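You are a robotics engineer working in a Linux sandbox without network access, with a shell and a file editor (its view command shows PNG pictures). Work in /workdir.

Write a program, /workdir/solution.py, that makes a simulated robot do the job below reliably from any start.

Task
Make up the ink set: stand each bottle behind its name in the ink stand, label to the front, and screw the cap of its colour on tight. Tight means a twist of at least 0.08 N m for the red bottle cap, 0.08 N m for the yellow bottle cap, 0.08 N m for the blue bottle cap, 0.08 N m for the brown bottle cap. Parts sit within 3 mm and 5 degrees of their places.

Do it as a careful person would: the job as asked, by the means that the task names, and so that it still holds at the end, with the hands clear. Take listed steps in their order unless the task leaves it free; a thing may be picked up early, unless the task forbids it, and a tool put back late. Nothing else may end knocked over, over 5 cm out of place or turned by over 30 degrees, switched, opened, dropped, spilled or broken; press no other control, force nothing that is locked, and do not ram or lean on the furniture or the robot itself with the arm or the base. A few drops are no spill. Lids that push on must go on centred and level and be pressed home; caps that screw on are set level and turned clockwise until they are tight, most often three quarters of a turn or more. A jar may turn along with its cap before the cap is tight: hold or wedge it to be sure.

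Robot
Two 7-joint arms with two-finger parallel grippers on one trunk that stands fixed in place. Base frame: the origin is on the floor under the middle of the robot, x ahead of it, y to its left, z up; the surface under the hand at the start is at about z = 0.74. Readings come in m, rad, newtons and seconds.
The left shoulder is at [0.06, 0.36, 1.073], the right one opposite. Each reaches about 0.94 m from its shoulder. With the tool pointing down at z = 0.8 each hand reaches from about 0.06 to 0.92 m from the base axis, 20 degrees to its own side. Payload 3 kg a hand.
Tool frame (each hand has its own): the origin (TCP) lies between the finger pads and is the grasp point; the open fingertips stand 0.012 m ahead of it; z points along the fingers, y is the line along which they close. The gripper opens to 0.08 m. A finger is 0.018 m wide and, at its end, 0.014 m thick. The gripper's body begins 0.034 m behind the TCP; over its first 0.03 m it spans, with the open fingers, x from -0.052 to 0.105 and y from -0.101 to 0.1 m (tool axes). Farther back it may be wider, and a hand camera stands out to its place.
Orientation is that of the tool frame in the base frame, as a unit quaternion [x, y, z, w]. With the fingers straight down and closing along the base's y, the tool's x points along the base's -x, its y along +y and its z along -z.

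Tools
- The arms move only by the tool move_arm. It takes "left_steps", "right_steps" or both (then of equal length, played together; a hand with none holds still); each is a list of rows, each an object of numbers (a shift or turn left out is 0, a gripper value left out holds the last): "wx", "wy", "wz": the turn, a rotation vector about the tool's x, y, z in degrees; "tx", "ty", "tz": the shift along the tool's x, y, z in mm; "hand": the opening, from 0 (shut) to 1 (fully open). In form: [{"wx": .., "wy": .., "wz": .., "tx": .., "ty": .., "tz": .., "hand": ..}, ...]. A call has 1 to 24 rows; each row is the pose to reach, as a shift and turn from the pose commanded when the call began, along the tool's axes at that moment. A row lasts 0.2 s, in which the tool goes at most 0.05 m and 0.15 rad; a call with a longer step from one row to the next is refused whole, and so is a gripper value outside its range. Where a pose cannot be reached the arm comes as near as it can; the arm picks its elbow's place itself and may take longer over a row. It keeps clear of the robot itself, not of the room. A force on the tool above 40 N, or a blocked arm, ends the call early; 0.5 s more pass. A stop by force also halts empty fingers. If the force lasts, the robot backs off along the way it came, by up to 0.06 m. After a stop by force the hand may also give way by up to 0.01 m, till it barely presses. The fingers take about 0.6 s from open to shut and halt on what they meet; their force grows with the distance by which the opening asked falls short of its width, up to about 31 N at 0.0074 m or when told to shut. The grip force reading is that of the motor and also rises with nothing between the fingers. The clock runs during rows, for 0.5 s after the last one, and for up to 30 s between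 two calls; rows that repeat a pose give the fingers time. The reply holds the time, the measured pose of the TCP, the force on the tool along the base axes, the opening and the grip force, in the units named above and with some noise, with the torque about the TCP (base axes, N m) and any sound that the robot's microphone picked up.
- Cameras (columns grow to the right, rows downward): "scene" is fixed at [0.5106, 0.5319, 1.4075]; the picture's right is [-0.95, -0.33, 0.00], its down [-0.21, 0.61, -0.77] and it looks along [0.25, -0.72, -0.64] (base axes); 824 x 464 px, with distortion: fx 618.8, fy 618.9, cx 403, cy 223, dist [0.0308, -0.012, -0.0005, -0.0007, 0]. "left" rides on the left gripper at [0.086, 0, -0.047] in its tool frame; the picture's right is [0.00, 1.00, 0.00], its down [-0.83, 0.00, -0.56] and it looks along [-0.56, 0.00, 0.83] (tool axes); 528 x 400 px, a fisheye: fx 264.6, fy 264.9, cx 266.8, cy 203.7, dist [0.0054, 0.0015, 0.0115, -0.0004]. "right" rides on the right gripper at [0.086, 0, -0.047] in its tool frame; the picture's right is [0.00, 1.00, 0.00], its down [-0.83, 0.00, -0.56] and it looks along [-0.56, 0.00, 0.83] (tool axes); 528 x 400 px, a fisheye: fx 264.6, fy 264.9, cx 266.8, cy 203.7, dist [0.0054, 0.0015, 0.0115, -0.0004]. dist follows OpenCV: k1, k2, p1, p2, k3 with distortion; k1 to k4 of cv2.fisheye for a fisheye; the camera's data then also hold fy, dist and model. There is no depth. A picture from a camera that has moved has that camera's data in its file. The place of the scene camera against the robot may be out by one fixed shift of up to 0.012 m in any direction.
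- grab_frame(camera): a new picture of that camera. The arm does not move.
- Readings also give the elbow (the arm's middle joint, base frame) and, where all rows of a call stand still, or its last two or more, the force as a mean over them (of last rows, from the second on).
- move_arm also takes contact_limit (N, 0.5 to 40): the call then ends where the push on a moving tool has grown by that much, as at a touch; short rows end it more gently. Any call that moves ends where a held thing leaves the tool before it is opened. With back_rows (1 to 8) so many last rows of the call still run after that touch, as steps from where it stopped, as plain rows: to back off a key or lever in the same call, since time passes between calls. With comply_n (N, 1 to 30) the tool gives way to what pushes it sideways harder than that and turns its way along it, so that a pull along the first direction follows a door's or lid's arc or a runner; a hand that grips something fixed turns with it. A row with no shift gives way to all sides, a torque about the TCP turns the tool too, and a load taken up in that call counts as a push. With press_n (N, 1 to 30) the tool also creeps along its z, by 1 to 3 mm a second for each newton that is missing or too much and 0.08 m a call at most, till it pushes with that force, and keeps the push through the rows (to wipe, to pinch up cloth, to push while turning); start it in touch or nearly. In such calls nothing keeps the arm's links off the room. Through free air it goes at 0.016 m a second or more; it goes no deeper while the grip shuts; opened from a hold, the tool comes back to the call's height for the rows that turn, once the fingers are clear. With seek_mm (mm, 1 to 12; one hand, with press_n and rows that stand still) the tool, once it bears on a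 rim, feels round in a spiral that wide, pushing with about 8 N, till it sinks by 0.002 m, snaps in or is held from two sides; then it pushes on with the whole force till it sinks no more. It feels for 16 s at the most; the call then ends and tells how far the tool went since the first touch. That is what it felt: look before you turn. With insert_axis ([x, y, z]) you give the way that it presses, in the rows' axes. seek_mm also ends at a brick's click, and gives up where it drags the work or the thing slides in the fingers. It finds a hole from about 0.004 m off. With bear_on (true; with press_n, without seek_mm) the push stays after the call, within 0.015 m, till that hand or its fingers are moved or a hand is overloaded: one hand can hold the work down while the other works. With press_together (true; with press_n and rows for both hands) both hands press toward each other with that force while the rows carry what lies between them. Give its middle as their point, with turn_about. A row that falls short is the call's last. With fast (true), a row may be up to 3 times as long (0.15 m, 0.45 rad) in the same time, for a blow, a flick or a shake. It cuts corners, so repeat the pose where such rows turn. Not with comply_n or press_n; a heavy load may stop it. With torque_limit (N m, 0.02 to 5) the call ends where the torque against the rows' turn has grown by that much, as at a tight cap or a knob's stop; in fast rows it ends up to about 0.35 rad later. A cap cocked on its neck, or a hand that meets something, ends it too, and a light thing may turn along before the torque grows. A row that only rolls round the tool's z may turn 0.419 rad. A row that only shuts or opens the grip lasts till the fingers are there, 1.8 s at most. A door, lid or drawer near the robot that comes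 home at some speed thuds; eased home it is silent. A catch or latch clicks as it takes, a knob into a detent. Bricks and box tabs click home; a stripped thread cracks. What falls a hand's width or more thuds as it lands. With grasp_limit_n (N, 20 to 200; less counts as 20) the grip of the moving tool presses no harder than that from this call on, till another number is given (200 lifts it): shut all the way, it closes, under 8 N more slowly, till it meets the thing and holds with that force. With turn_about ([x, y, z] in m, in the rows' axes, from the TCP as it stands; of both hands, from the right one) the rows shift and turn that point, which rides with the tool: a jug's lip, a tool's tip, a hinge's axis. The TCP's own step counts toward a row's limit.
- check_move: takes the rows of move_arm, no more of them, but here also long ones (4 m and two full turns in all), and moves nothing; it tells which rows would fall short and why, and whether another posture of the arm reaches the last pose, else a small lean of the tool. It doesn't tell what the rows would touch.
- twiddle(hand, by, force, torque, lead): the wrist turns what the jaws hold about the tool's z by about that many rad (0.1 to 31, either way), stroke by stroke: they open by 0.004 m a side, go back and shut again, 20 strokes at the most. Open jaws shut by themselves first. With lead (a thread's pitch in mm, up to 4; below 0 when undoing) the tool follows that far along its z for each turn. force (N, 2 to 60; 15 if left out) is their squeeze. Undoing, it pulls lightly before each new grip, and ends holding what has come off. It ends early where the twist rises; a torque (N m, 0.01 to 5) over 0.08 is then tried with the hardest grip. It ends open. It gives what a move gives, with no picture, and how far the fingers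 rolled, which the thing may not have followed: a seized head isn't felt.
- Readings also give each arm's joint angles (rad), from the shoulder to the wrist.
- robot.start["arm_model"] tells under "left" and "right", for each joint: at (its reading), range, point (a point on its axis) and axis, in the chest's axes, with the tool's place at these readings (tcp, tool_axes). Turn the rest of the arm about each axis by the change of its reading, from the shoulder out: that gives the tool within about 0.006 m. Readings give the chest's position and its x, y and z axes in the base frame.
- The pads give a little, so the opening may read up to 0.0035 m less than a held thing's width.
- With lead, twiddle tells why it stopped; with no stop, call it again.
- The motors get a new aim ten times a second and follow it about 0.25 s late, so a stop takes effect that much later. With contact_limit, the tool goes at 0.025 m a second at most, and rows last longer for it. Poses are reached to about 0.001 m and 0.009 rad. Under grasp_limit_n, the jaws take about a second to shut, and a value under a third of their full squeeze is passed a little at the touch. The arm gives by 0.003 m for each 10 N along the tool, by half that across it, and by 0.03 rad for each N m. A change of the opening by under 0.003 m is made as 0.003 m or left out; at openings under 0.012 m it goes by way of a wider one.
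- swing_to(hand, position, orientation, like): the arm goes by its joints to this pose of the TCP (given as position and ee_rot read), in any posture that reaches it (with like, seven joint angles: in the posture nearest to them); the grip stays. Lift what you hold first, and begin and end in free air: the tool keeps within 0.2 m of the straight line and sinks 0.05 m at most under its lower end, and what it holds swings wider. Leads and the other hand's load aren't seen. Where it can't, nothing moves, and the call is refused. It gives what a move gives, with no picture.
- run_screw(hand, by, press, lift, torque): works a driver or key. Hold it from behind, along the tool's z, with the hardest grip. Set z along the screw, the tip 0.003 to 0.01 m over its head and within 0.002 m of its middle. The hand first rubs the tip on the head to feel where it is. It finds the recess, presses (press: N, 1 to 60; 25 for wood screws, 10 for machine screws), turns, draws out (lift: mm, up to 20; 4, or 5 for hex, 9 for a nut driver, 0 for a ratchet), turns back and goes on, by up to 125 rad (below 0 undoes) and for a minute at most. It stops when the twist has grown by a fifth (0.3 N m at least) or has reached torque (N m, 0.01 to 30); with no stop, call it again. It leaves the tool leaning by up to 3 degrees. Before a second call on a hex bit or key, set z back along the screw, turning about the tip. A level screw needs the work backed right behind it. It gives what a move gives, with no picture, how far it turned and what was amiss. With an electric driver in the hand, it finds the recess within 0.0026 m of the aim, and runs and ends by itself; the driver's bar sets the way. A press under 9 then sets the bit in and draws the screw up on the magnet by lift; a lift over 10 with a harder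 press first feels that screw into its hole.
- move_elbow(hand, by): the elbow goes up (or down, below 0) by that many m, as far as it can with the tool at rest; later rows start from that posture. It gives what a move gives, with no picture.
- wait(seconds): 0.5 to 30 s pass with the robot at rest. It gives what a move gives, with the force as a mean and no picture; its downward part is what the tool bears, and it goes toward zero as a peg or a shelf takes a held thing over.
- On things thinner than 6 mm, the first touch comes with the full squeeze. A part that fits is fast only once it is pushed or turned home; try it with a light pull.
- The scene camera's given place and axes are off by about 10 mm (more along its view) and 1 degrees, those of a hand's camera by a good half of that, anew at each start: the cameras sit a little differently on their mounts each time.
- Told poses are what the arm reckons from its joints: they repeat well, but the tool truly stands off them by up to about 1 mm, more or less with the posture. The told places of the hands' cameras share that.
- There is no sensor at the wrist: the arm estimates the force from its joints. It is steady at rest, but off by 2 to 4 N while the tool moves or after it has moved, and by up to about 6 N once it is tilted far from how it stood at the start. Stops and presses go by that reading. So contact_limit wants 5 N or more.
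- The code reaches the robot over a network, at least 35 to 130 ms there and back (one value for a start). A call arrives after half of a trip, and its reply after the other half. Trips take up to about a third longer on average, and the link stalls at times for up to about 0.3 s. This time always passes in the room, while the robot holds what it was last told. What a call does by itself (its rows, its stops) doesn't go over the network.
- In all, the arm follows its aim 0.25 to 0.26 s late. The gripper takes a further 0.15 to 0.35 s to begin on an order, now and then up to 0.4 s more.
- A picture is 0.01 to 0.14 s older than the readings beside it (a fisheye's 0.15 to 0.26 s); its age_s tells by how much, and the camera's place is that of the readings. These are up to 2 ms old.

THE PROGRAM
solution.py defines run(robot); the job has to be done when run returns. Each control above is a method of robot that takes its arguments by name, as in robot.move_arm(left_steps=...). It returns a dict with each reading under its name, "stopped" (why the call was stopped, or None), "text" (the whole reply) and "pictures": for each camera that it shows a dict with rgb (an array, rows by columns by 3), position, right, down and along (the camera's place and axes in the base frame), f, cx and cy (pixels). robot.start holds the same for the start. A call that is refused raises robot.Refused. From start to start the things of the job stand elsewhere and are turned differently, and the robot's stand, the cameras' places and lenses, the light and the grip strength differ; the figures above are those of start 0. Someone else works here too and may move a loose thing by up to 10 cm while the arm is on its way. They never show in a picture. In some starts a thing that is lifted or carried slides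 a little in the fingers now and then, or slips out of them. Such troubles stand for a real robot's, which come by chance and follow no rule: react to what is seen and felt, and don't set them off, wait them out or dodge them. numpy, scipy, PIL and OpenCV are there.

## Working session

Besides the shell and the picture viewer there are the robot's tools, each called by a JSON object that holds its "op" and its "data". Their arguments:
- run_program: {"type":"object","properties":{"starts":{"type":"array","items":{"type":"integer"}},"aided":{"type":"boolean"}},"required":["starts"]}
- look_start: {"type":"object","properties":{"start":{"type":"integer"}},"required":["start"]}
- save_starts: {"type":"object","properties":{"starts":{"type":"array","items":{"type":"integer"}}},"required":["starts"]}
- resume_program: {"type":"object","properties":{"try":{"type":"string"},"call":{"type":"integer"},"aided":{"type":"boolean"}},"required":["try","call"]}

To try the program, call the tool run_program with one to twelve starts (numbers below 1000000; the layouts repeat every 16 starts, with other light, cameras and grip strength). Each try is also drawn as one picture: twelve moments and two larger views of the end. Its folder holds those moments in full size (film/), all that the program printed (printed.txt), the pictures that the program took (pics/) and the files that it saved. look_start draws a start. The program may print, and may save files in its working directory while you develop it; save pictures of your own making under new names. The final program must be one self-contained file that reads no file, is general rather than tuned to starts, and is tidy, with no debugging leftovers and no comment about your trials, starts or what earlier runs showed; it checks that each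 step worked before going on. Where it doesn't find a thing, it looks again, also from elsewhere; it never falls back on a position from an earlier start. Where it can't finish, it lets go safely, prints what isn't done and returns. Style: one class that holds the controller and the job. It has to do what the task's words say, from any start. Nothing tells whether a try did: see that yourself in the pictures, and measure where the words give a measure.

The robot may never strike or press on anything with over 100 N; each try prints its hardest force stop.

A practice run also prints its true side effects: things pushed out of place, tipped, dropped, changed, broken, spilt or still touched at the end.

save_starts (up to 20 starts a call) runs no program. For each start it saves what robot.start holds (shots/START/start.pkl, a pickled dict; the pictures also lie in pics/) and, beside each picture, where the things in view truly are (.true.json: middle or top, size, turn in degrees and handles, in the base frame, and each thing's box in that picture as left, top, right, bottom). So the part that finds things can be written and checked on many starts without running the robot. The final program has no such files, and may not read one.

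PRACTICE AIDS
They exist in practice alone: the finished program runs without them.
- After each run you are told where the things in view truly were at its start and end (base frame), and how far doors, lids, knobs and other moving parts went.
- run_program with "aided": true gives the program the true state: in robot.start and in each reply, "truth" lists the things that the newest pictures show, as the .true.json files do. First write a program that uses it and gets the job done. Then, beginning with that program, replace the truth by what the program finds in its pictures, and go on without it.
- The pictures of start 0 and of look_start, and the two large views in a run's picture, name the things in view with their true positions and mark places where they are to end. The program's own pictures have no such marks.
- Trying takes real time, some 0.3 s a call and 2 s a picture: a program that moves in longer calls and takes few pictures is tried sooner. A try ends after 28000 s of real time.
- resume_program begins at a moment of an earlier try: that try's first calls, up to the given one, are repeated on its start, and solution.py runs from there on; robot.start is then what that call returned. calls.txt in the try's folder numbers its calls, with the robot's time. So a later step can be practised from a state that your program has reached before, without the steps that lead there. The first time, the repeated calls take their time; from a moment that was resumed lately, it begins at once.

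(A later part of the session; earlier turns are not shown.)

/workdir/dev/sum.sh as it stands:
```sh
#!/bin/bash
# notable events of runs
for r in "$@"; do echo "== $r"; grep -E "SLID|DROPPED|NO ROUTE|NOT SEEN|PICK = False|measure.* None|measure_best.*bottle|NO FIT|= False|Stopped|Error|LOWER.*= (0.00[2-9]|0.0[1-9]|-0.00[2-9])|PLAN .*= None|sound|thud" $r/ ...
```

{"op": "run_program", "data": {"starts": [76,92,59,61,62,63,69,64,66,71,73,68], "aided": true}}

```text
start 76: the program ran to its end; ended at 1147 s after 788 calls; force stops 0; side effects: none; picture: runs/017_start76/film.png
truly, at the start (base frame, m): madder ink bottle middle [0.72, 0.286, 0.775], turned -82.0 degrees; weld ink bottle middle [0.784, 0.037, 0.775], turned 145.0 degrees; woad ink bottle middle [0.706, 0.167, 0.775], turned 29.0 degrees; walnut ink bottle middle [0.82, 0.186, 0.775], turned -58.0 degrees; red bottle cap middle [0.698, -0.221, 0.748], turned -116.0 degrees; yellow bottle cap middle [0.825, -0.143, 0.748], turned -105.0 degrees; blue bottle cap middle [0.702, -0.061, 0.748], turned -105.0 degrees; brown bottle cap middle [0.809, -0.09, 0.748], turned -110.0 degrees
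truly, at the end (base frame, m): madder ink bottle middle [0.881, 0.108, 0.783], turned -91.0 degrees; weld ink bottle middle [0.88, 0.056, 0.783], turned -91.0 degrees; woad ink bottle middle [0.88, 0.004, 0.783], turned -91.0 degrees; walnut ink bottle middle [0.88, -0.048, 0.783], turned -90.0 degrees; red bottle cap middle [0.881, 0.108, 0.813], turned -97.0 degrees; yellow bottle cap middle [0.88, 0.056, 0.813], turned -117.0 degrees; blue bottle cap middle [0.88, 0.004, 0.813], turned -107.0 degrees; brown bottle cap middle [0.809, -0.09, 0.748], turned -111.0 degrees; grooved cheek middle [0.71, -0.635, 0.75], turned -90.0 degrees; brush yoke middle [0.77, 0.47, 0.745], turned -87.0 degrees; grooved cheek middle [0.758, -0.635, 0.75], turned 90.0 degrees
{'SLID ': 0, 'TRUE SLIDE': 2, 'DROPPED': 0, 'NO ROUTE': 0, 'NOT SEEN': 0, 'PICK = False': 8, 'LOOK_FROM': 14, 'LOWER': 13} Not done: the brown cap is not screwed on tight

start 92: the program ran to its end; ended at 1240 s after 861 calls; force stops 0; side effects: none; picture: runs/017_start92/film.png
truly, at the start (base frame, m): madder ink bottle middle [0.72, 0.286, 0.775], turned -82.0 degrees; weld ink bottle middle [0.784, 0.037, 0.775], turned 145.0 degrees; woad ink bottle middle [0.706, 0.167, 0.775], turned 29.0 degrees; walnut ink bottle middle [0.82, 0.186, 0.775], turned -58.0 degrees; red bottle cap middle [0.698, -0.221, 0.748], turned -116.0 degrees; yellow bottle cap middle [0.825, -0.143, 0.748], turned -105.0 degrees; blue bottle cap middle [0.702, -0.061, 0.748], turned -105.0 degrees; brown bottle cap middle [0.809, -0.09, 0.748], turned -110.0 degrees; brush yoke middle [0.77, 0.47, 0.745], turned -87.0 degrees; pine brush head middle [0.9, 0.378, 0.786], turned -90.0 degrees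; hemp brush head middle [0.9, 0.419, 0.786], turned -90.0 degrees; flax brush head middle [0.9, 0.46, 0.786], turned -90.0 degrees; heather brush head middle [0.9, 0.501, 0.786], turned -90.0 degrees; rush brush head middle [0.9, 0.542, 0.786], turned -90.0 degrees; ink stand middle [0.88, 0.03, 0.754], turned -90.0 degrees
truly, at the end (base frame, m): madder ink bottle middle [0.88, 0.108, 0.783], turned -91.0 degrees; weld ink bottle middle [0.88, 0.056, 0.783], turned -92.0 degrees; woad ink bottle middle [0.88, 0.004, 0.783], turned -91.0 degrees; walnut ink bottle middle [0.88, -0.048, 0.783], turned -92.0 degrees; red bottle cap middle [0.88, 0.108, 0.813], turned -97.0 degrees; yellow bottle cap middle [0.88, 0.056, 0.813], turned -107.0 degrees; blue bottle cap middle [0.88, 0.004, 0.813], turned -97.0 degrees; brown bottle cap middle [0.88, -0.048, 0.813], turned -112.0 degrees; grooved cheek middle [0.71, -0.635, 0.75], turned -90.0 degrees; brush yoke middle [0.77, 0.47, 0.745], turned -87.0 degrees; grooved cheek middle [0.758, -0.635, 0.75], turned 90.0 degrees
{'SLID ': 1, 'TRUE SLIDE': 0, 'DROPPED': 1, 'NO ROUTE': 0, 'NOT SEEN': 0, 'PICK = False': 1, 'LOOK_FROM': 2, 'LOWER': 15} The ink set is made up.

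start 59: the program ran to its end; ended at 957 s after 567 calls; force stops 0; side effects: none; picture: runs/017_start59/film.png
truly, at the start (base frame, m): madder ink bottle middle [0.692, 0.36, 0.775], turned -110.0 degrees; weld ink bottle middle [0.7, 0.142, 0.775], turned 102.0 degrees; woad ink bottle middle [0.66, 0.254, 0.775], turned -92.0 degrees; walnut ink bottle middle [0.724, 0.25, 0.775], turned -108.0 degrees; red bottle cap middle [0.64, -0.197, 0.748], turned -86.0 degrees; yellow bottle cap middle [0.665, 0.038, 0.748], turned -65.0 degrees; blue bottle cap middle [0.721, -0.121, 0.748], turned -122.0 degrees; brown bottle cap middle [0.627, -0.022, 0.748], turned -94.0 degrees; brush yoke middle [0.67, 0.52, 0.745], turned -87.0 degrees; pine brush head middle [0.8, 0.428, 0.786], turned -90.0 degrees; hemp brush head middle [0.8, 0.469, 0.786], turned -90.0 degrees; flax brush head middle [0.8, 0.51, 0.786], turned -90.0 degrees; heather brush head middle [0.8, 0.551, 0.786], turned -90.0 degrees; rush brush head middle [0.8, 0.592, 0.786], turned -90.0 degrees
truly, at the end (base frame, m): madder ink bottle middle [0.78, 0.158, 0.783], turned -92.0 degrees; weld ink bottle middle [0.78, 0.106, 0.783], turned -92.0 degrees; woad ink bottle middle [0.78, 0.054, 0.783], turned -92.0 degrees; walnut ink bottle middle [0.78, 0.002, 0.783], turned -92.0 degrees; red bottle cap middle [0.78, 0.158, 0.813], turned -68.0 degrees; yellow bottle cap middle [0.78, 0.106, 0.813], turned -67.0 degrees; blue bottle cap middle [0.78, 0.054, 0.813], turned -93.0 degrees; brown bottle cap middle [0.78, 0.002, 0.813], turned -96.0 degrees; grooved cheek middle [0.61, -0.585, 0.75], turned -90.0 degrees; brush yoke middle [0.67, 0.52, 0.745], turned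 -87.0 degrees; grooved cheek middle [0.658, -0.585, 0.75], turned 90.0 degrees; mould divider middle [0.74, -0.515, 0.75], turned -87.0 degrees; mould divider middle [0.74, -0.562, 0.75], turned -92.0 degrees; hemp brush head middle [0.8, 0.469, 0.786], turned -90.0 degrees; flax brush head middle [0.8, 0.51, 0.786], turned -90.0 degrees; pine brush head middle [0.8, 0.428, 0.786], turned -90.0 degrees
{'SLID ': 1, 'TRUE SLIDE': 0, 'DROPPED': 0, 'NO ROUTE': 0, 'NOT SEEN': 0, 'PICK = False': 1, 'LOOK_FROM': 6, 'LOWER': 21} The ink set is made up.

start 61: the program ran to its end; ended at 747 s after 451 calls; force stops 0; side effects: none; picture: runs/017_start61/film.png
truly, at the start (base frame, m): madder ink bottle middle [0.605, 0.345, 0.775], turned 37.0 degrees; weld ink bottle middle [0.55, 0.034, 0.775], turned -122.0 degrees; woad ink bottle middle [0.631, 0.199, 0.775], turned -122.0 degrees; walnut ink bottle middle [0.734, 0.272, 0.775], turned -107.0 degrees; red bottle cap middle [0.629, -0.177, 0.748], turned -53.0 degrees; yellow bottle cap middle [0.627, 0.054, 0.748], turned 144.0 degrees; blue bottle cap middle [0.659, -0.037, 0.748], turned -118.0 degrees; brown bottle cap middle [0.561, -0.094, 0.748], turned -116.0 degrees; brush yoke middle [0.62, 0.52, 0.745], turned -87.0 degrees; pine brush head middle [0.75, 0.428, 0.786], turned -90.0 degrees; hemp brush head middle [0.75, 0.469, 0.786], turned -90.0 degrees; ink stand middle [0.73, 0.08, 0.754], turned -90.0 degrees; flax brush head middle [0.75, 0.51, 0.786], turned -90.0 degrees; ink set leaflet middle [0.9, 0.046, 0.873], turned -94.0 degrees; heather brush head middle [0.75, 0.551, 0.786], turned -90.0 degrees
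truly, at the end (base frame, m): madder ink bottle middle [0.73, 0.159, 0.783], turned -92.0 degrees; weld ink bottle middle [0.73, 0.107, 0.783], turned -92.0 degrees; woad ink bottle middle [0.73, 0.055, 0.783], turned -92.0 degrees; walnut ink bottle middle [0.73, 0.003, 0.783], turned -92.0 degrees; red bottle cap middle [0.73, 0.159, 0.813], turned -36.0 degrees; yellow bottle cap middle [0.73, 0.107, 0.813], turned 142.0 degrees; blue bottle cap middle [0.73, 0.055, 0.813], turned -110.0 degrees; brown bottle cap middle [0.73, 0.003, 0.813], turned -118.0 degrees; grooved cheek middle [0.56, -0.585, 0.75], turned -90.0 degrees; brush yoke middle [0.62, 0.52, 0.745], turned -87.0 degrees; grooved cheek middle [0.608, -0.585, 0.75], turned 90.0 degrees; mould divider middle [0.69, -0.515, 0.75], turned -87.0 degrees; hemp brush head middle [0.75, 0.469, 0.786], turned -90.0 degrees; flax brush head middle [0.75, 0.51, 0.786], turned -90.0 degrees; pine brush head middle [0.75, 0.428, 0.786], turned -90.0 degrees; mould divider middle [0.69, -0.562, 0.75], turned -92.0 degrees
{'SLID ': 0, 'TRUE SLIDE': 0, 'DROPPED': 0, 'NO ROUTE': 0, 'NOT SEEN': 0, 'PICK = False': 0, 'LOOK_FROM': 3, 'LOWER': 11} The ink set is made up.

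start 62: the program ran to its end; ended at 832 s after 492 calls; force stops 0; side effects: none; picture: runs/017_start62/film.png
truly, at the start (base frame, m): madder ink bottle middle [0.654, 0.148, 0.775], turned -67.0 degrees; weld ink bottle middle [0.667, -0.014, 0.775], turned -16.0 degrees; woad ink bottle middle [0.711, 0.051, 0.775], turned -68.0 degrees; walnut ink bottle middle [0.752, 0.16, 0.775], turned -98.0 degrees; red bottle cap middle [0.62, -0.232, 0.748], turned 45.0 degrees; yellow bottle cap middle [0.709, -0.091, 0.748], turned -24.0 degrees; blue bottle cap middle [0.65, -0.161, 0.748], turned 116.0 degrees; brown bottle cap middle [0.702, -0.299, 0.748], turned -115.0 degrees; brush yoke middle [0.67, 0.37, 0.745], turned -87.0 degrees; pine brush head middle [0.8, 0.278, 0.786], turned -90.0 degrees; hemp brush head middle [0.8, 0.319, 0.786], turned -90.0 degrees; flax brush head middle [0.8, 0.36, 0.786], turned -90.0 degrees; heather brush head middle [0.8, 0.401, 0.786], turned -90.0 degrees; rush brush head middle [0.8, 0.442, 0.786], turned -90.0 degrees; ink stand middle [0.78, -0.07, 0.754], turned -90.0 degrees
truly, at the end (base frame, m): madder ink bottle middle [0.78, 0.008, 0.783], turned -92.0 degrees; weld ink bottle middle [0.78, -0.044, 0.783], turned -92.0 degrees; woad ink bottle middle [0.78, -0.096, 0.783], turned -92.0 degrees; walnut ink bottle middle [0.78, -0.148, 0.783], turned -92.0 degrees; red bottle cap middle [0.78, 0.008, 0.813], turned 64.0 degrees; yellow bottle cap middle [0.78, -0.044, 0.813], turned -7.0 degrees; blue bottle cap middle [0.78, -0.096, 0.813], turned 115.0 degrees; brown bottle cap middle [0.78, -0.148, 0.813], turned -107.0 degrees; brush yoke middle [0.67, 0.37, 0.745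], turned -87.0 degrees; rush brush head middle [0.8, 0.442, 0.786], turned -90.0 degrees; heather brush head middle [0.8, 0.401, 0.786], turned -90.0 degrees; grooved cheek middle [0.61, -0.735, 0.75], turned -90.0 degrees; flax brush head middle [0.8, 0.36, 0.786], turned -90.0 degrees; grooved cheek middle [0.658, -0.735, 0.75], turned 90.0 degrees; mould divider middle [0.74, -0.665, 0.75], turned -87.0 degrees; hemp brush head middle [0.8, 0.319, 0.786], turned -90.0 degrees
{'SLID ': 1, 'TRUE SLIDE': 1, 'DROPPED': 0, 'NO ROUTE': 0, 'NOT SEEN': 0, 'PICK = False': 0, 'LOOK_FROM': 2, 'LOWER': 14} The ink set is made up.

start 63: the program ran to its end; ended at 746 s after 447 calls; force stops 0; side effects: none; picture: runs/017_start63/film.png
truly, at the start (base frame, m): madder ink bottle middle [0.702, 0.283, 0.775], turned -79.0 degrees; weld ink bottle middle [0.668, -0.006, 0.775], turned -117.0 degrees; woad ink bottle middle [0.693, 0.126, 0.775], turned -90.0 degrees; walnut ink bottle middle [0.758, 0.215, 0.775], turned -85.0 degrees; red bottle cap middle [0.598, -0.081, 0.748], turned -87.0 degrees; yellow bottle cap middle [0.603, -0.014, 0.748], turned 153.0 degrees; blue bottle cap middle [0.714, -0.09, 0.748], turned -50.0 degrees; brown bottle cap middle [0.737, -0.174, 0.748], turned -125.0 degrees; ink stand middle [0.78, 0.03, 0.754], turned -90.0 degrees; pine brush head middle [0.8, 0.378, 0.786], turned -90.0 degrees; brush yoke middle [0.67, 0.47, 0.745], turned -87.0 degrees; hemp brush head middle [0.8, 0.419, 0.786], turned -90.0 degrees
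truly, at the end (base frame, m): madder ink bottle middle [0.78, 0.108, 0.783], turned -91.0 degrees; weld ink bottle middle [0.78, 0.056, 0.783], turned -91.0 degrees; woad ink bottle middle [0.78, 0.004, 0.783], turned -91.0 degrees; walnut ink bottle middle [0.78, -0.048, 0.783], turned -92.0 degrees; red bottle cap middle [0.78, 0.108, 0.813], turned -68.0 degrees; yellow bottle cap middle [0.78, 0.056, 0.813], turned 161.0 degrees; blue bottle cap middle [0.78, 0.004, 0.813], turned -32.0 degrees; brown bottle cap middle [0.78, -0.048, 0.813], turned -127.0 degrees; brush yoke middle [0.67, 0.47, 0.745], turned -87.0 degrees; grooved cheek middle [0.61, -0.635, 0.75], turned -90.0 degrees; grooved cheek middle [0.658, -0.635, 0.75], turned 90.0 degrees; mould divider middle [0.74, -0.565, 0.75], turned -87.0 degrees; flax brush head middle [0.8, 0.46, 0.786], turned -90.0 degrees; heather brush head middle [0.8, 0.501, 0.786], turned -90.0 degrees; hemp brush head middle [0.8, 0.419, 0.786], turned -90.0 degrees; rush brush head middle [0.8, 0.542, 0.786], turned -90.0 degrees
{'SLID ': 1, 'TRUE SLIDE': 1, 'DROPPED': 1, 'NO ROUTE': 0, 'NOT SEEN': 0, 'PICK = False': 0, 'LOOK_FROM': 3, 'LOWER': 14} The ink set is made up.

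start 69: the program ran to its end; ended at 824 s after 467 calls; force stops 0; side effects: none; picture: runs/017_start69/film.png
truly, at the start (base frame, m): madder ink bottle middle [0.595, 0.221, 0.775], turned -78.0 degrees; weld ink bottle middle [0.64, 0.018, 0.775], turned 90.0 degrees; woad ink bottle middle [0.616, 0.125, 0.775], turned -85.0 degrees; walnut ink bottle middle [0.766, 0.24, 0.775], turned -70.0 degrees; red bottle cap middle [0.678, -0.217, 0.748], turned -115.0 degrees; yellow bottle cap middle [0.715, -0.096, 0.748], turned -152.0 degrees; blue bottle cap middle [0.761, -0.201, 0.748], turned -146.0 degrees; brown bottle cap middle [0.616, -0.12, 0.748], turned -62.0 degrees; pine brush head middle [0.8, 0.378, 0.786], turned -90.0 degrees; hemp brush head middle [0.8, 0.419, 0.786], turned -90.0 degrees; brush yoke middle [0.67, 0.47, 0.745], turned -87.0 degrees; ink stand middle [0.78, 0.03, 0.754], turned -90.0 degrees; flax brush head middle [0.8, 0.46, 0.786], turned -90.0 degrees; heather brush head middle [0.8, 0.501, 0.786], turned -90.0 degrees; rush brush head middle [0.8, 0.542, 0.786], turned -90.0 degrees; ink set leaflet middle [0.96, -0.007, 0.873], turned -101.0 degrees
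truly, at the end (base frame, m): madder ink bottle middle [0.78, 0.109, 0.783], turned -92.0 degrees; weld ink bottle middle [0.78, 0.057, 0.783], turned -91.0 degrees; woad ink bottle middle [0.78, 0.005, 0.783], turned -92.0 degrees; walnut ink bottle middle [0.78, -0.047, 0.783], turned -92.0 degrees; red bottle cap middle [0.78, 0.109, 0.813], turned -119.0 degrees; yellow bottle cap middle [0.78, 0.057, 0.813], turned 177.0 degrees; blue bottle cap middle [0.78, 0.005, 0.813], turned -127.0 degrees; brown bottle cap middle [0.78, -0.047, 0.813], turned -61.0 degrees; brush yoke middle [0.67, 0.47, 0.745], turned -87.0 degrees; grooved cheek middle [0.61, -0.635, 0.75], turned -90.0 degrees; grooved cheek middle [0.658, -0.635, 0.75], turned 90.0 degrees; mould divider middle [0.74, -0.565, 0.75], turned -87.0 degrees; flax brush head middle [0.8, 0.46, 0.786], turned -90.0 degrees; heather brush head middle [0.8, 0.501, 0.786], turned -90.0 degrees; hemp brush head middle [0.8, 0.419, 0.786], turned -90.0 degrees; rush brush head middle [0.8, 0.542, 0.786], turned -90.0 degrees
{'SLID ': 4, 'TRUE SLIDE': 2, 'DROPPED': 0, 'NO ROUTE': 0, 'NOT SEEN': 0, 'PICK = False': 1, 'LOOK_FROM': 2, 'LOWER': 12} The ink set is made up.

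start 64: the program ran to its end; ended at 882 s after 505 calls; force stops 0; side effects: none; picture: runs/017_start64/film.png
truly, at the start (base frame, m): madder ink bottle middle [0.744, 0.178, 0.775], turned -94.0 degrees; weld ink bottle middle [0.694, -0.018, 0.775], turned 112.0 degrees; woad ink bottle middle [0.675, 0.059, 0.775], turned -84.0 degrees; walnut ink bottle middle [0.821, 0.181, 0.775], turned 19.0 degrees; red bottle cap middle [0.698, -0.299, 0.748], turned -114.0 degrees; yellow bottle cap middle [0.702, -0.152, 0.748], turned 76.0 degrees; blue bottle cap middle [0.78, -0.23, 0.748], turned -58.0 degrees; brown bottle cap middle [0.753, -0.144, 0.748], turned -75.0 degrees; brush yoke middle [0.72, 0.37, 0.745], turned -87.0 degrees; pine brush head middle [0.85, 0.278, 0.786], turned -90.0 degrees
truly, at the end (base frame, m): madder ink bottle middle [0.83, 0.008, 0.783], turned -92.0 degrees; weld ink bottle middle [0.83, -0.044, 0.783], turned -92.0 degrees; woad ink bottle middle [0.83, -0.096, 0.783], turned -92.0 degrees; walnut ink bottle middle [0.83, -0.148, 0.783], turned -91.0 degrees; red bottle cap middle [0.83, 0.008, 0.813], turned -100.0 degrees; yellow bottle cap middle [0.83, -0.044, 0.813], turned 75.0 degrees; blue bottle cap middle [0.83, -0.096, 0.813], turned -70.0 degrees; brown bottle cap middle [0.83, -0.148, 0.813], turned -56.0 degrees; brush yoke middle [0.72, 0.37, 0.745], turned -87.0 degrees; grooved cheek middle [0.66, -0.735, 0.75], turned -90.0 degrees; rush brush head middle [0.85, 0.442, 0.786], turned -90.0 degrees; heather brush head middle [0.85, 0.401, 0.786], turned -90.0 degrees; grooved cheek middle [0.708, -0.735, 0.75], turned 90.0 degrees
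{'SLID ': 2, 'TRUE SLIDE': 3, 'DROPPED': 0, 'NO ROUTE': 0, 'NOT SEEN': 0, 'PICK = False': 0, 'LOOK_FROM': 6, 'LOWER': 12} The ink set is made up.

start 66: the program ran to its end; ended at 1215 s after 758 calls; force stops 0; side effects: none; picture: runs/017_start66/film.png
truly, at the start (base frame, m): madder ink bottle middle [0.769, 0.318, 0.775], turned -75.0 degrees; weld ink bottle middle [0.738, 0.098, 0.775], turned 107.0 degrees; woad ink bottle middle [0.647, 0.09, 0.775], turned -112.0 degrees; walnut ink bottle middle [0.67, 0.167, 0.775], turned -23.0 degrees; red bottle cap middle [0.664, -0.126, 0.748], turned -110.0 degrees; yellow bottle cap middle [0.671, 0.001, 0.748], turned 108.0 degrees; blue bottle cap middle [0.822, -0.197, 0.748], turned -55.0 degrees; brown bottle cap middle [0.741, -0.054, 0.748], turned -122.0 degrees; brush yoke middle [0.72, 0.47, 0.745], turned -87.0 degrees
truly, at the end (base frame, m): madder ink bottle middle [0.83, 0.109, 0.783], turned -92.0 degrees; weld ink bottle middle [0.83, 0.057, 0.783], turned -92.0 degrees; woad ink bottle middle [0.83, 0.005, 0.783], turned -92.0 degrees; walnut ink bottle middle [0.83, -0.047, 0.783], turned -92.0 degrees; red bottle cap middle [0.83, 0.109, 0.813], turned -96.0 degrees; yellow bottle cap middle [0.83, 0.057, 0.813], turned 117.0 degrees; blue bottle cap middle [0.83, 0.005, 0.813], turned -27.0 degrees; brown bottle cap middle [0.83, -0.047, 0.813], turned -124.0 degrees; grooved cheek middle [0.66, -0.635, 0.75], turned -90.0 degrees; brush yoke middle [0.72, 0.47, 0.745], turned -87.0 degrees; grooved cheek middle [0.708, -0.635, 0.75], turned 90.0 degrees; mould divider middle [0.79, -0.565, 0.75], turned -87.0 degrees; mould divider middle [0.79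, -0.612, 0.75], turned -92.0 degrees; flax brush head middle [0.85, 0.46, 0.786], turned -90.0 degrees; heather brush head middle [0.85, 0.501, 0.786], turned -90.0 degrees; hemp brush head middle [0.85, 0.419, 0.786], turned -90.0 degrees
{'SLID ': 0, 'TRUE SLIDE': 0, 'DROPPED': 0, 'NO ROUTE': 0, 'NOT SEEN': 0, 'PICK = False': 0, 'LOOK_FROM': 7, 'LOWER': 16} The ink set is made up.

start 71: the program ran to its end; ended at 927 s after 583 calls; force stops 0; side effects: none; picture: runs/017_start71/film.png
truly, at the start (base frame, m): madder ink bottle middle [0.771, 0.314, 0.775], turned -107.0 degrees; weld ink bottle middle [0.738, 0.083, 0.775], turned -97.0 degrees; woad ink bottle middle [0.684, 0.223, 0.775], turned -108.0 degrees; walnut ink bottle middle [0.842, 0.288, 0.775], turned -31.0 degrees; red bottle cap middle [0.799, -0.156, 0.748], turned 117.0 degrees; yellow bottle cap middle [0.736, -0.069, 0.748], turned 17.0 degrees; blue bottle cap middle [0.793, -0.23, 0.748], turned 31.0 degrees; brown bottle cap middle [0.677, -0.169, 0.748], turned -114.0 degrees; brush yoke middle [0.72, 0.47, 0.745], turned -87.0 degrees; pine brush head middle [0.85, 0.378, 0.786], turned -90.0 degrees; hemp brush head middle [0.85, 0.419, 0.786], turned -90.0 degrees; flax brush head middle [0.85, 0.46, 0.786], turned -90.0 degrees; heather brush head middle [0.85, 0.501, 0.786], turned -90.0 degrees
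truly, at the end (base frame, m): madder ink bottle middle [0.83, 0.109, 0.783], turned -92.0 degrees; weld ink bottle middle [0.83, 0.057, 0.783], turned -92.0 degrees; woad ink bottle middle [0.83, 0.005, 0.783], turned -92.0 degrees; walnut ink bottle middle [0.83, -0.047, 0.783], turned -92.0 degrees; red bottle cap middle [0.83, 0.109, 0.813], turned 95.0 degrees; yellow bottle cap middle [0.83, 0.057, 0.813], turned 5.0 degrees; blue bottle cap middle [0.83, 0.005, 0.813], turned 58.0 degrees; brown bottle cap middle [0.83, -0.047, 0.813], turned -115.0 degrees; grooved cheek middle [0.66, -0.635, 0.75], turned -90.0 degrees; brush yoke middle [0.72, 0.47, 0.745], turned -87.0 degrees; grooved cheek middle [0.708, -0.635, 0.75], turned 90.0 degrees; mould divider middle [0.79, -0.565, 0.75], turned -87.0 degrees; heather brush head middle [0.85, 0.501, 0.786], turned -90.0 degrees; flax brush head middle [0.85, 0.46, 0.786], turned -90.0 degrees; mould divider middle [0.79, -0.612, 0.75], turned -92.0 degrees; rush brush head middle [0.85, 0.542, 0.786], turned -90.0 degrees
{'SLID ': 0, 'TRUE SLIDE': 0, 'DROPPED': 0, 'NO ROUTE': 0, 'NOT SEEN': 0, 'PICK = False': 1, 'LOOK_FROM': 5, 'LOWER': 10} The ink set is made up.

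start 73: the program ran to its end; ended at 777 s after 451 calls; force stops 0; side effects: none; picture: runs/017_start73/film.png
truly, at the start (base frame, m): madder ink bottle middle [0.738, 0.264, 0.775], turned 104.0 degrees; weld ink bottle middle [0.594, 0.071, 0.775], turned -171.0 degrees; woad ink bottle middle [0.586, 0.157, 0.775], turned -71.0 degrees; walnut ink bottle middle [0.729, 0.185, 0.775], turned -138.0 degrees; red bottle cap middle [0.54, -0.23, 0.748], turned -81.0 degrees; yellow bottle cap middle [0.622, -0.065, 0.748], turned 94.0 degrees; blue bottle cap middle [0.691, -0.271, 0.748], turned -46.0 degrees; brown bottle cap middle [0.57, -0.108, 0.748], turned -76.0 degrees; pine brush head middle [0.75, 0.328, 0.786], turned -90.0 degrees; hemp brush head middle [0.75, 0.369, 0.786], turned -90.0 degrees; flax brush head middle [0.75, 0.41, 0.786], turned -90.0 degrees; brush yoke middle [0.62, 0.42, 0.745], turned -87.0 degrees; heather brush head middle [0.75, 0.451, 0.786], turned -90.0 degrees; rush brush head middle [0.75, 0.492, 0.786], turned -90.0 degrees; ink stand middle [0.73, -0.02, 0.754], turned -90.0 degrees; ink set leaflet middle [0.91, -0.001, 0.873], turned -82.0 degrees
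truly, at the end (base frame, m): madder ink bottle middle [0.73, 0.058, 0.783], turned -92.0 degrees; weld ink bottle middle [0.73, 0.006, 0.783], turned -92.0 degrees; woad ink bottle middle [0.73, -0.046, 0.783], turned -91.0 degrees; walnut ink bottle middle [0.73, -0.098, 0.783], turned -92.0 degrees; red bottle cap middle [0.73, 0.058, 0.813], turned -74.0 degrees; yellow bottle cap middle [0.73, 0.006, 0.813], turned 102.0 degrees; blue bottle cap middle [0.73, -0.046, 0.813], turned -27.0 degrees; brown bottle cap middle [0.73, -0.098, 0.813], turned -85.0 degrees; brush yoke middle [0.62, 0.42, 0.745], turned -87.0 degrees; rush brush head middle [0.75, 0.492, 0.786], turned -90.0 degrees; heather brush head middle [0.75, 0.451, 0.786], turned -90.0 degrees; flax brush head middle [0.75, 0.41, 0.786], turned -90.0 degrees; grooved cheek middle [0.56, -0.685, 0.75], turned -90.0 degrees; hemp brush head middle [0.75, 0.369, 0.786], turned -90.0 degrees; grooved cheek middle [0.608, -0.685, 0.75], turned 90.0 degrees; mould divider middle [0.69, -0.615, 0.75], turned -87.0 degrees
{'SLID ': 1, 'TRUE SLIDE': 2, 'DROPPED': 0, 'NO ROUTE': 0, 'NOT SEEN': 0, 'PICK = False': 0, 'LOOK_FROM': 5, 'LOWER': 15} The ink set is made up.

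start 68: the program ran to its end; ended at 823 s after 475 calls; force stops 0; side effects: none; picture: runs/017_start68/film.png
truly, at the start (base frame, m): madder ink bottle middle [0.605, 0.349, 0.775], turned -76.0 degrees; weld ink bottle middle [0.616, 0.178, 0.775], turned -154.0 degrees; woad ink bottle middle [0.671, 0.283, 0.775], turned 68.0 degrees; walnut ink bottle middle [0.803, 0.372, 0.775], turned -100.0 degrees; red bottle cap middle [0.62, -0.06, 0.748], turned -63.0 degrees; yellow bottle cap middle [0.612, 0.05, 0.748], turned -112.0 degrees; blue bottle cap middle [0.755, -0.117, 0.748], turned -41.0 degrees; brown bottle cap middle [0.691, 0.008, 0.748], turned -58.0 degrees; pine brush head middle [0.8, 0.478, 0.786], turned -90.0 degrees; ink stand middle [0.78, 0.13, 0.754], turned -90.0 degrees
truly, at the end (base frame, m): madder ink bottle middle [0.78, 0.208, 0.783], turned -92.0 degrees; weld ink bottle middle [0.78, 0.156, 0.783], turned -92.0 degrees; woad ink bottle middle [0.78, 0.104, 0.783], turned -92.0 degrees; walnut ink bottle middle [0.78, 0.052, 0.783], turned -92.0 degrees; red bottle cap middle [0.78, 0.208, 0.813], turned -34.0 degrees; yellow bottle cap middle [0.78, 0.156, 0.813], turned -104.0 degrees; blue bottle cap middle [0.78, 0.104, 0.813], turned -43.0 degrees; brown bottle cap middle [0.78, 0.052, 0.813], turned -80.0 degrees; grooved cheek middle [0.61, -0.535, 0.75], turned -90.0 degrees; grooved cheek middle [0.658, -0.535, 0.75], turned 90.0 degrees; brush yoke middle [0.67, 0.57, 0.745], turned -87.0 degrees; mould divider middle [0.74, -0.465, 0.75], turned -87.0 degrees; mould divider middle [0.74, -0.512, 0.75], turned -92.0 degrees; mould divider middle [0.74, -0.559, 0.75], turned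 -88.0 degrees; pine brush head middle [0.8, 0.478, 0.786], turned -90.0 degrees; hemp brush head middle [0.8, 0.519, 0.786], turned -90.0 degrees
{'SLID ': 0, 'TRUE SLIDE': 0, 'DROPPED': 0, 'NO ROUTE': 0, 'NOT SEEN': 0, 'PICK = False': 1, 'LOOK_FROM': 3, 'LOWER': 14} The ink set is made up.
```

```bash
cd /workdir && cut -c1-210 runs/017_start76/trace.txt | tail -62; W=170 dev/sum.sh runs/017_start{92,59,61,62,63,69,64,66,71,73,68} | grep -v "stand view" | head -110
```

```text
 688.9   NOTE view65 brown cap [809.5 -89.7 740. ] -> None None
 688.9  PICK = False 
 698.0   NOTE view67 brown cap None -> [809.7 -90.2 740. ] None
 698.0  LOOK_FROM right [786.9 -77.1 930.   21.3   0.    0. ] = None 
 698.0  PLAN (yellow cap,brown cap) = plan(yellow cap left home [761.3  -8.  756.8 -30.   27.  180. ] -> [881.2  57.7 827.8 -10.1  27.  180. ]) cpu 0.0
 714.4   measure view69 yellow cap fit([762.3  -5.8 740. ] h0.0 tilt[ 0. -0.] n37 0.74)
 718.3   measure view70 yellow cap fit([762.6  -5.7 740.1] h0.0 tilt[-0. -0.] n35 0.74)
 718.3  PICK = True 
 723.5  measure view71 yellow cap fit([880.9  57.9 829.5] h0.0 tilt[-0.4 -0.1] n37 0.79)
 723.5  measure view71 yellow cap fit([880.8  58.  829.7] h0.0 tilt[ 2.3 -0.6] n45 0.90)
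 723.5  stand view71 [-0.4  0.4 -0.2 -0. ]
 724.7  TRUE OFFSET yellow cap left [880.7  58.  827.6 -10.1  27.  180. ] [1. 0.] -115.0 0 z 0.831
 727.9   MOVE left False [880.7  58.  824.6 -10.1  27.  180. ] err [-0.   0.2  3.6] [0.1 0.1 0.1] F [-1.9, -0.5, -0.3] Tz 0.08 op 0.0267 stopped in row 11 (left hand): the force on the tool changed by as muc 
 727.9  LOWER [880.7  58.  827.6 -10.1  27.  180. ] = 0.0006 
 731.1  RELEASE placed 0.0370 = None 
 731.1   PLAN_STROKES yellow cap = (left,[880.7  58.1 824.5  10.   33.    0. ],[880.7  58.1 824.3 -10.   33.    0. ]) 
 739.0    stand view72 [ 0.3 -0.5  0.3  0.1]
 739.0    measure_best view72 yellow cap fit([881.   57.9 812.2] h0.0 tilt[0. 0.] n48 0.96)
 739.0   CAP_LIFT left yellow cap = 0.0069 
1005.2   TWISTS [0.01, 0.02, -0.03, 0.02, 0.01, 0.16, -0.02, 0.09, 0.03, -0.01, 0.0, 0.0, -0.06, -0.04, 0.01, 0.02, -0.02, -0.08, 0.0, -0.02, -0.03, 0.02, -0.01, 0.01, 0.01, 0.0, -0.01, -0.03, 0.01, 0.0, 0.02, 
1006.8    stand view73 [0.3 0.2 0.6 0. ]
1006.8    measure_best view73 yellow cap fit([881.1  57.9 806.4] h0.0 tilt[0. 0.] n46 0.92)
1006.8   CAP_LIFT left yellow cap = 0.0007 
1006.8  SCREW yellow cap = None 
1006.8  PLAN (brown cap) = plan(brown cap right home [ 809.7  -87.4  757.    20.    33.  -180. ] -> [ 881.2  -46.2  828.    19.9   33.  -180. ]) cpu 0.0
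1021.3   NOTE view74 brown cap [809.7 -87.4 740. ] -> None None
1021.3  PICK = False 
1030.4   NOTE view76 brown cap None -> [809.6 -90.2 740. ] None
1030.4  LOOK_FROM right [786.9 -77.1 930.   21.3   0.    0. ] = None 
1030.4  PLAN (brown cap) = plan(brown cap right home [ 809.6  -90.2  757.    20.    33.  -180. ] -> [ 881.2  -46.2  828.    19.9   33.  -180. ]) cpu 0.0
1041.4   measure view78 brown cap None
1041.4   measure_best view78 brown cap None
1041.4  PICK = False 
1050.6   NOTE view80 brown cap None -> [809.9 -90.2 740. ] None
1050.6  LOOK_FROM right [786.9 -77.1 930.   21.3   0.    0. ] = None 
1050.6  PLAN (brown cap) = plan(brown cap right home [ 809.9  -90.2  757.    20.    33.  -180. ] -> [ 881.2  -46.2  828.    19.9   33.  -180. ]) cpu 0.0
1061.6   measure view82 brown cap fit([808.5 -90.6 740. ] h0.0 tilt[-0.  0.] n29 0.58)
1061.6   measure_best view82 brown cap fit([808.5 -90.6 740. ] h0.0 tilt[-0.  0.] n29 0.58)
1065.3   measure view83 brown cap None
1065.3   measure_best view83 brown cap None
1066.4  PICK = False 
1075.5   NOTE view85 brown cap None -> [809.5 -90.6 740. ] None
1075.5  LOOK_FROM right [786.9 -77.1 930.   21.3   0.    0. ] = None 
1075.5  PLAN (brown cap) = plan(brown cap right home [ 809.5  -90.6  757.    20.    33.  -180. ] -> [ 881.2  -46.2  828.    19.9   33.  -180. ]) cpu 0.0
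1084.1   NOTE view86 brown cap [809.5 -90.6 740. ] -> None None
1084.1  PICK = False 
1093.2   NOTE view88 brown cap None -> [809.7 -90.7 740. ] None
1093.2  LOOK_FROM right [786.9 -77.1 930.   21.3   0.    0. ] = None 
1093.2  PLAN (brown cap) = plan(brown cap right home [ 809.7  -90.7  757.    20.    33.  -180. ] -> [ 881.2  -46.2  828.    19.9   33.  -180. ]) cpu 0.0
1101.7   NOTE view89 brown cap [809.7 -90.7 740. ] -> None None
1101.7  PICK = False 
1110.8   NOTE view91 brown cap None -> [809.4 -90.6 740. ] None
1110.8  LOOK_FROM right [786.9 -77.1 930.   21.3   0.    0. ] = None 
1110.8  PLAN (brown cap) = plan(brown cap right home [ 809.4  -90.6  757.    20.    33.  -180. ] -> [ 881.2  -46.2  828.    19.9   33.  -180. ]) cpu 0.0
1119.4   NOTE view92 brown cap [809.4 -90.6 740. ] -> None None
1119.4  PICK = False 
1128.4   NOTE view94 brown cap None -> [809.3 -90.5 740. ] None
1128.4  LOOK_FROM right [786.9 -77.1 930.   21.3   0.    0. ] = None 
1128.4  PLAN (brown cap) = plan(brown cap right home [ 809.3  -90.5  757.    20.    33.  -180. ] -> [ 881.2  -46.2  828.    19.9   33.  -180. ]) cpu 0.0
1137.0   NOTE view95 brown cap [809.3 -90.5 740. ] -> None None
1137.0  PICK = False 
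Not done: the brown cap is not screwed on tight
== runs/017_start92
  90.2  SLID view15 [ 0.4  0.1 -1.7] [ 0.  -0.  -2.4]
 138.4  DROPPED yellow bottle [758.9  49.3 824.6 -29.7  27.    0. ] 0.0
 157.9  LOWER [879.   57.1 818.9 -28.6  26.9   0. ] = 0.0181 
 211.1  LOWER [877.9   6.1 819.2 -18.1  38.8   0. ] = 0.0184 
 215.7  LOWER [877.9   6.1 819.2 -18.1  38.8   0. ] = 0.0053 
 669.3   measure view66 brown cap None
 669.3   measure_best view66 brown cap None
 670.6  PICK = False 
1014.0   measure view76 brown cap None
== runs/017_start59
  98.6   measure view17 yellow bottle None
  98.6   measure_best view17 yellow bottle None
  98.6  PICK = False 
 123.5  LOWER [781.1   0.7 815.8   0.    8.2   0. ] = 0.0197 
 124.8  SLID view23 [-1.1  0.1  1.2] [-0.  -0.   0.1]
 128.3  LOWER [782.9   0.8 814.7   0.1   8.2   0. ] = 0.0220 
 134.2  LOWER [784.5   0.7 814.2  -0.2   8.2   0. ] = 0.0228 
 139.1  LOWER [782.1   0.7 814.2  -0.8   8.2   0. ] = 0.0215 
 143.8  LOWER [783.5   2.  814.3  -0.1   8.2   0. ] = 0.0227 
 151.0  LOWER [783.2  -0.6 814.3  -0.4   8.2   0. ] = 0.0227 
 155.8  LOWER [786.    0.7 814.3   0.2   8.2   0. ] = 0.0226 
 163.1  LOWER [780.8   0.7 814.5  -0.4   8.2   0. ] = 0.0025 
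 188.0  LOWER [781.6  52.2 816.7 -19.6   7.8   0. ] = 0.0198 
 193.1  LOWER [781.7  52.2 816.6 -19.7   7.8   0. ] = 0.0200 
 197.9  LOWER [783.   51.8 816.6 -19.5   7.8   0. ] = 0.0209 
 229.6  LOWER [781.5 156.8 815.9   0.8   0.    0. ] = 0.0190 
 289.4  LOWER [779.9 105.2 817.8 -29.8  14.9   0. ] = 0.0180 
== runs/017_start61
  94.3  LOWER [731.1 105.9 815.9  -0.8  -0.1   0. ] = 0.0193 
  98.9  LOWER [731.4 106.1 815.9  -1.   -0.1   0. ] = 0.0190 
== runs/017_start62
  98.9  LOWER [781.9 -44.1 815.    0.8  -0.1   0. ] = 0.0201 
 103.5  LOWER [782.3 -44.  814.5   0.5  -0.1   0. ] = 0.0202 
 110.2  LOWER [783.9 -43.9 814.7   0.5  -0.1   0. ] = 0.0216 
 165.6  TRUE SLIDE red bottle view28 [ 0.5  0.2 -1.9] tilt 0
 165.6  SLID view28 [-0.2  0.4 -1.9] [ 0.  -0.   1.5]
 171.4  LOWER [780.8   8.3 819.  -31.8   7.9   0. ] = 0.0186 
 228.0  LOWER [ 782.7 -147.2  817.4   29.7    8.     0. ] = 0.0179 
== runs/017_start63
 119.5  LOWER [782.5   5.2 817.   19.9   8.1   0. ] = 0.0190 
 124.2  LOWER [782.2   5.3 817.1  19.9   8.1   0. ] = 0.0193 
 129.9  LOWER [783.6   5.8 817.   19.9   8.1   0. ] = 0.0207 
 152.5  DROPPED brown bottle [758.  216.1 824.1 -25.7  15.    0. ] 0.0
 176.0  LOWER [782.  108.9 816.9 -17.1   8.    0. ] = 0.0192 
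 183.2  LOWER [781.9 108.9 816.8 -17.    8.    0. ] = 0.0189 
 208.2  measure view39 brown bottle None
 208.2  measure_best view39 brown bottle fit([780.1 -46.5 770.4] h7.2 tilt[0.1 0.4] n43 0.98)
 208.2  TRUE SLIDE brown bottle view39 [ -3.2   1.8 -13. ] tilt 0
 208.2  SLID view39 [ -1.7   0.8 -13.9] [-0.   0.   7.2]
 214.5  LOWER [784.5 -48.7 831.3 -36.2  15.1   0. ] = 0.0172 
== runs/017_start69
 100.3  SLID view15 [-0.3  0.  -0.8] [-0.  -0.   4.7]
 114.9  PICK = False 
 132.2  SLID view21 [-0.3 -0.  -0.1] [-0.  -0.  -2.7]
 136.2  LOWER [781.  108.3 817.3 -18.1   7.7   0. ] = 0.0189 
 169.6  LOWER [781.7 -47.4 817.9  -1.2  15.1   0. ] = 0.0186 
 198.1  LOWER [781.1   4.6 818.2 -29.8  15.4   0. ] = 0.0178 
 404.5  TRUE SLIDE brown cap view42 [-0.5 -0.4 -1.7] tilt 0
 404.5  SLID view42 [-0.5 -0.6 -1.8] [-0.  0. -0.]
 522.2  TRUE SLIDE blue cap view48 [-0.1  0.4 -2.4] tilt 2
 522.2  SLID view48 [-0.6  0.3 -2. ] [-0.  0.  0.]
== runs/017_start64
 186.2  TRUE SLIDE yellow bottle view29 [-1.7 -1.8 -0.2] tilt 0
 216.1  TRUE SLIDE yellow bottle view33 [-0.   0.7 -2.2] tilt 0
 216.1  SLID view33 [-0.3 -0.  -2. ] [ 0.  -0.  -1.8]
 219.8  LOWER [830.8 -44.3 819.6  32.2  14.7   0. ] = 0.0183 
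 253.1  TRUE SLIDE brown bottle view38 [ 0.2 -2.6 -0.1] tilt 0
 287.3  LOWER [ 831.4 -148.4  817.6   29.7    8.     0. ] = 0.0183 
 711.8  SLID view65 [-0.4  0.  -2.1] [-0.  0.  0.]
== runs/017_start66
 189.1  LOWER [830.5 108.3 817.2   0.1   8.1   0. ] = 0.0186 
 245.7  LOWER [830.5  56.4 818.1 -30.4  14.9   0. ] = 0.0176 
 821.0  LOWER [829.1   4.9 827.7  39.5  20.9   0. ] = 0.0071 
 828.3  LOWER [829.2   4.8 827.7  39.5  20.9   0. ] = 0.0069 
 835.7  LOWER [830.3   5.9 827.6  39.5  20.9   0. ] = 0.0066 
 840.8  LOWER [828.6   4.6 827.6  39.5  20.9   0. ] = 0.0070 
 846.0  LOWER [829.1   6.6 827.4  39.5  20.9   0. ] = 0.0071 
== runs/017_start71
 138.6  PICK = False 
 159.8  LOWER [832.6 107.7 817.2 -18.6   8.    0. ] = 0.0189 
== runs/017_start73
 113.9  LOWER [731.3   6.1 815.9   0.   -0.3   0. ] = 0.0202 
 118.6  LOWER [732.    6.  816.8  -1.8  -0.3   0. ] = 0.0191 
 123.3  LOWER [733.    6.  817.   -1.8  -0.3   0. ] = 0.0194 
 161.7  LOWER [729.3 -46.3 817.1  19.2   8.1   0. ] = 0.0184 
 197.1  LOWER [730.2 -98.5 816.5  19.5   8.1   0. ] = 0.0190 
 203.1  LOWER [730.3 -98.5 816.4  19.5   8.1   0. ] = 0.0179 
 409.2  TRUE SLIDE brown cap view52 [ 0.4 -0.1 -2.3] tilt 0
 409.2  SLID view52 [-0.4 -0.  -1.5] [-0.  0. -0.]
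 524.5  TRUE SLIDE red cap view58 [-0.3  0.6 -1.7] tilt 0
== runs/017_start68
  99.0  LOWER [781.1 156.1 816.1   0.8   0.1   0. ] = 0.0187 
 128.2  LOWER [781.3 208.5 816.7 -20.    8.2   0. ] = 0.0183 
 159.8  LOWER [782.   51.6 815.6  -1.3   0.2   0. ] = 0.0180 
 221.1  LOWER [781.9 103.2 817.8 -29.7   8.1   0. ] = 0.0182 
 494.4  PICK = False 
```

```bash
cd /workdir && cut -c1-170 runs/017_start59/trace.txt | grep -v MOVE | sed -n '/^ 11[0-9]/,/^ 20[0-9]/p' | head -70; for r in 016 017; do echo $r; grep -h -A0 "TRUE OFFSET.*bottle" runs/$r*/trace.txt | python -c "
import sys,re,numpy as np
r=[[float(x) for x in re.findall(r'\] \[([^\]]*)\]',l)[0].split()] for l in sys.stdin]; r=np.array(r); print(len(r),r.mean(0),r.std(0))"; done
```

```text
 110.2   measure view20 brown bottle fit([724.6 249.3 740. ] h-18.2 tilt[0. 0.] n44 1.00)
 113.7   measure view21 brown bottle fit([724.5 249.2 739.7] h-19.1 tilt[-0. -0.] n22 1.00)
 113.7  PICK = True 
 119.8  measure view22 brown bottle fit([780.1   2.2 785. ] h0.5 tilt[-0.4 -0.3] n37 0.84)
 119.8  measure view22 brown bottle fit([780.    2.1 786.3] h0.9 tilt[-1.8 -0.3] n43 0.98)
 119.8  stand view22 [ 0.1 -0.  -0.5 -0. ]
 121.4  TRUE OFFSET brown bottle left [781.1   0.7 815.8   0.    8.2   0. ] [ 2. -1.] -89.0 0 z 0.807
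 123.5  LOWER [781.1   0.7 815.8   0.    8.2   0. ] = 0.0197 
 124.8  measure view23 brown bottle fit([779.1   1.  775.7] h0.1 tilt[ 0.1 -0.1] n43 0.98)
 124.8  measure view23 brown bottle fit([780.1   1.1 776.5] h0.3 tilt[-1.7 -0. ] n44 1.00)
 124.8  SLID view23 [-1.1  0.1  1.2] [-0.  -0.   0.1]
 124.8  stand view23 [ 0.4  0.2 -0.3  0.2]
 126.2  TRUE OFFSET brown bottle left [782.9   0.8 814.7   0.1   8.2   0. ] [ 3. -1.] -90.0 0 z 0.806
 128.3  LOWER [782.9   0.8 814.7   0.1   8.2   0. ] = 0.0220 
 129.5  measure view24 brown bottle fit([780.2   2.  774.8] h0.9 tilt[ 0.1 -0.6] n44 1.00)
 129.5  measure view24 brown bottle fit([781.4   1.9 775.4] h0.8 tilt[-1.7 -0.6] n44 1.00)
 129.5  stand view24 [-0.  -0.1 -0.3 -0. ]
 132.2  TRUE OFFSET brown bottle left [784.5   0.7 814.2  -0.2   8.2   0. ] [ 5. -1.] -90.0 0 z 0.805
 134.2  LOWER [784.5   0.7 814.2  -0.2   8.2   0. ] = 0.0228 
 135.4  measure view25 brown bottle fit([781.6   2.1 774.2] h0.4 tilt[ 0.1 -0.6] n44 1.00)
 135.4  measure view25 brown bottle fit([782.9   1.9 774.7] h-0.1 tilt[-1.6 -0.5] n44 1.00)
 135.4  stand view25 [-0.2 -0.2 -0.3 -0. ]
 136.8  TRUE OFFSET brown bottle left [782.1   0.7 814.2  -0.8   8.2   0. ] [ 2. -1.] -90.0 0 z 0.805
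 139.1  LOWER [782.1   0.7 814.2  -0.8   8.2   0. ] = 0.0215 
 140.3  measure view26 brown bottle fit([780.5   1.9 774.7] h-0.1 tilt[-0.1 -0.1] n44 1.00)
 140.3  measure view26 brown bottle fit([781.7   1.8 775. ] h-0.2 tilt[-1.6 -0. ] n44 1.00)
 140.3  stand view26 [ 0.3 -0.1 -0.4  0. ]
 141.8  TRUE OFFSET brown bottle left [783.5   2.  814.3  -0.1   8.2   0. ] [ 4. -0.] -90.0 0 z 0.806
 143.8  LOWER [783.5   2.  814.3  -0.1   8.2   0. ] = 0.0227 
 145.0  measure view27 brown bottle fit([780.5   2.8 774.2] h0.6 tilt[-0.1 -0.1] n44 1.00)
 145.0  measure view27 brown bottle fit([781.8   2.7 774.6] h0.2 tilt[-1.8 -0. ] n44 1.00)
 145.0  stand view27 [-0.2 -0.1 -0.1 -0. ]
 149.0  TRUE OFFSET brown bottle left [783.2  -0.6 814.3  -0.4   8.2   0. ] [ 3. -2.] -90.0 0 z 0.805
 151.0  LOWER [783.2  -0.6 814.3  -0.4   8.2   0. ] = 0.0227 
 152.2  measure view28 brown bottle fit([780.2   0.  774. ] h-0.7 tilt[ 0.  -0.2] n44 1.00)
 152.2  measure view28 brown bottle fit([781.5   0.1 774.4] h-0.4 tilt[-1.7 -0.2] n44 1.00)
 152.2  stand view28 [ 0.3  0.2 -0.3  0. ]
 153.7  TRUE OFFSET brown bottle left [786.    0.7 814.3   0.2   8.2   0. ] [ 6. -1.] -89.0 1 z 0.805
 155.8  LOWER [786.    0.7 814.3   0.2   8.2   0. ] = 0.0226 
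 157.0  measure view29 brown bottle fit([782.9   1.1 774.8] h1.0 tilt[-0.1 -0.3] n44 1.00)
 157.0  measure view29 brown bottle fit([784.1   0.9 775.2] h0.7 tilt[-1.7 -0.2] n44 1.00)
 157.0  stand view29 [-0.2 -0.2 -0.2  0. ]
 158.4  TRUE OFFSET brown bottle left [780.8   0.7 814.5  -0.4   8.2   0. ] [ 1. -1.] -90.0 0 z 0.805
 163.1  LOWER [780.8   0.7 814.5  -0.4   8.2   0. ] = 0.0025 
 166.0  RELEASE placed 0.0370 = None 
 166.0   stand view30 [ 0.  -0.2 -0.4 -0.1]
 166.0   measure view30 brown bottle fit([780.8   0.4 747.9] h0.1 tilt[0. 0.] n35 0.80)
 166.0  CHECK_BOTTLE view30 brown bottle = None 
 166.0  PLAN (red bottle,yellow bottle,blue bottle) = plan(blue bottle left home [660.7 253.5 809.6 -22.1   8.    0. ] -> [780.9  52.8 817.6 -19.9   8.    0. ]) cpu 0.1
 173.0   measure view32 blue bottle fit([660.3 253.5 740. ] h-2.7 tilt[0. 0.] n44 1.00)
 176.9   measure view33 blue bottle fit([659.7 253.7 740.7] h-2.6 tilt[-0.  0.] n44 1.00)
 176.9  PICK = True 
 184.0  measure view34 blue bottle fit([780.4  52.7 783.9] h-0.1 tilt[-0.  -0.3] n44 1.00)
 184.0  measure view34 blue bottle fit([780.6  52.6 783.9] h-0.0 tilt[-0.3 -0.2] n44 1.00)
 184.0  stand view34 [ 0.3  0.  -0.3 -0. ]
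 185.6  TRUE OFFSET blue bottle left [781.6  52.2 816.7 -19.6   7.8   0. ] [ 1. -0.] -90.0 0 z 0.807
 188.0  LOWER [781.6  52.2 816.7 -19.6   7.8   0. ] = 0.0198 
 189.3  measure view35 blue bottle fit([781.4  52.8 773.9] h0.4 tilt[-0.2 -0.4] n44 1.00)
 189.3  measure view35 blue bottle fit([781.5  52.7 773.9] h0.3 tilt[-0.4 -0.3] n44 1.00)
 189.3  stand view35 [-0.2 -0.2 -0.2  0. ]
 190.7  TRUE OFFSET blue bottle left [781.7  52.2 816.6 -19.7   7.8   0. ] [ 0. -0.] -90.0 0 z 0.807
 193.1  LOWER [781.7  52.2 816.6 -19.7   7.8   0. ] = 0.0200 
 194.3  measure view36 blue bottle fit([780.8  53.3 774.8] h0.3 tilt[-0.1 -0.8] n44 1.00)
 194.3  measure view36 blue bottle fit([780.8  53.3 774.9] h0.3 tilt[-0.2 -0.8] n44 1.00)
 194.3  stand view36 [-0.1  0.3 -0.3 -0. ]
 195.8  TRUE OFFSET blue bottle left [783.   51.8 816.6 -19.5   7.8   0. ] [ 2. -1.] -90.0 0 z 0.806
 197.9  LOWER [783.   51.8 816.6 -19.5   7.8   0. ] = 0.0209 
 199.2  measure view37 blue bottle fit([782.3  53.1 774.3] h-0.1 tilt[-0.1 -0.3] n44 1.00)
 199.2  measure view37 blue bottle fit([782.4  53.  774.3] h-0.2 tilt[-0.2 -0.3] n44 1.00)
 199.2  stand view37 [ 0.1 -0.5 -0.2  0. ]
016
017Traceback (most recent call last):
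  File "<string>", line 3, in <module>
    r=[[float(x) for x in re.findall(r'\] \[([^\]]*)\]',l)[0].split()] for l in sys.stdin]; r=np.array(r); print(len(r),r.mean(0),r.std(0))
                          ~~~~~~~~~~~~~~~~~~~~~~~~~~~~~~~~^^^
IndexError: list index out of range
Traceback (most recent call last):
  File "<string>", line 3, in <module>
    r=[[float(x) for x in re.findall(r'\] \[([^\]]*)\]',l)[0].split()] for l in sys.stdin]; r=np.array(r); print(len(r),r.mean(0),r.std(0))
                          ~~~~~~~~~~~~~~~~~~~~~~~~~~~~~~~~^^^
IndexError: list index out of range
```

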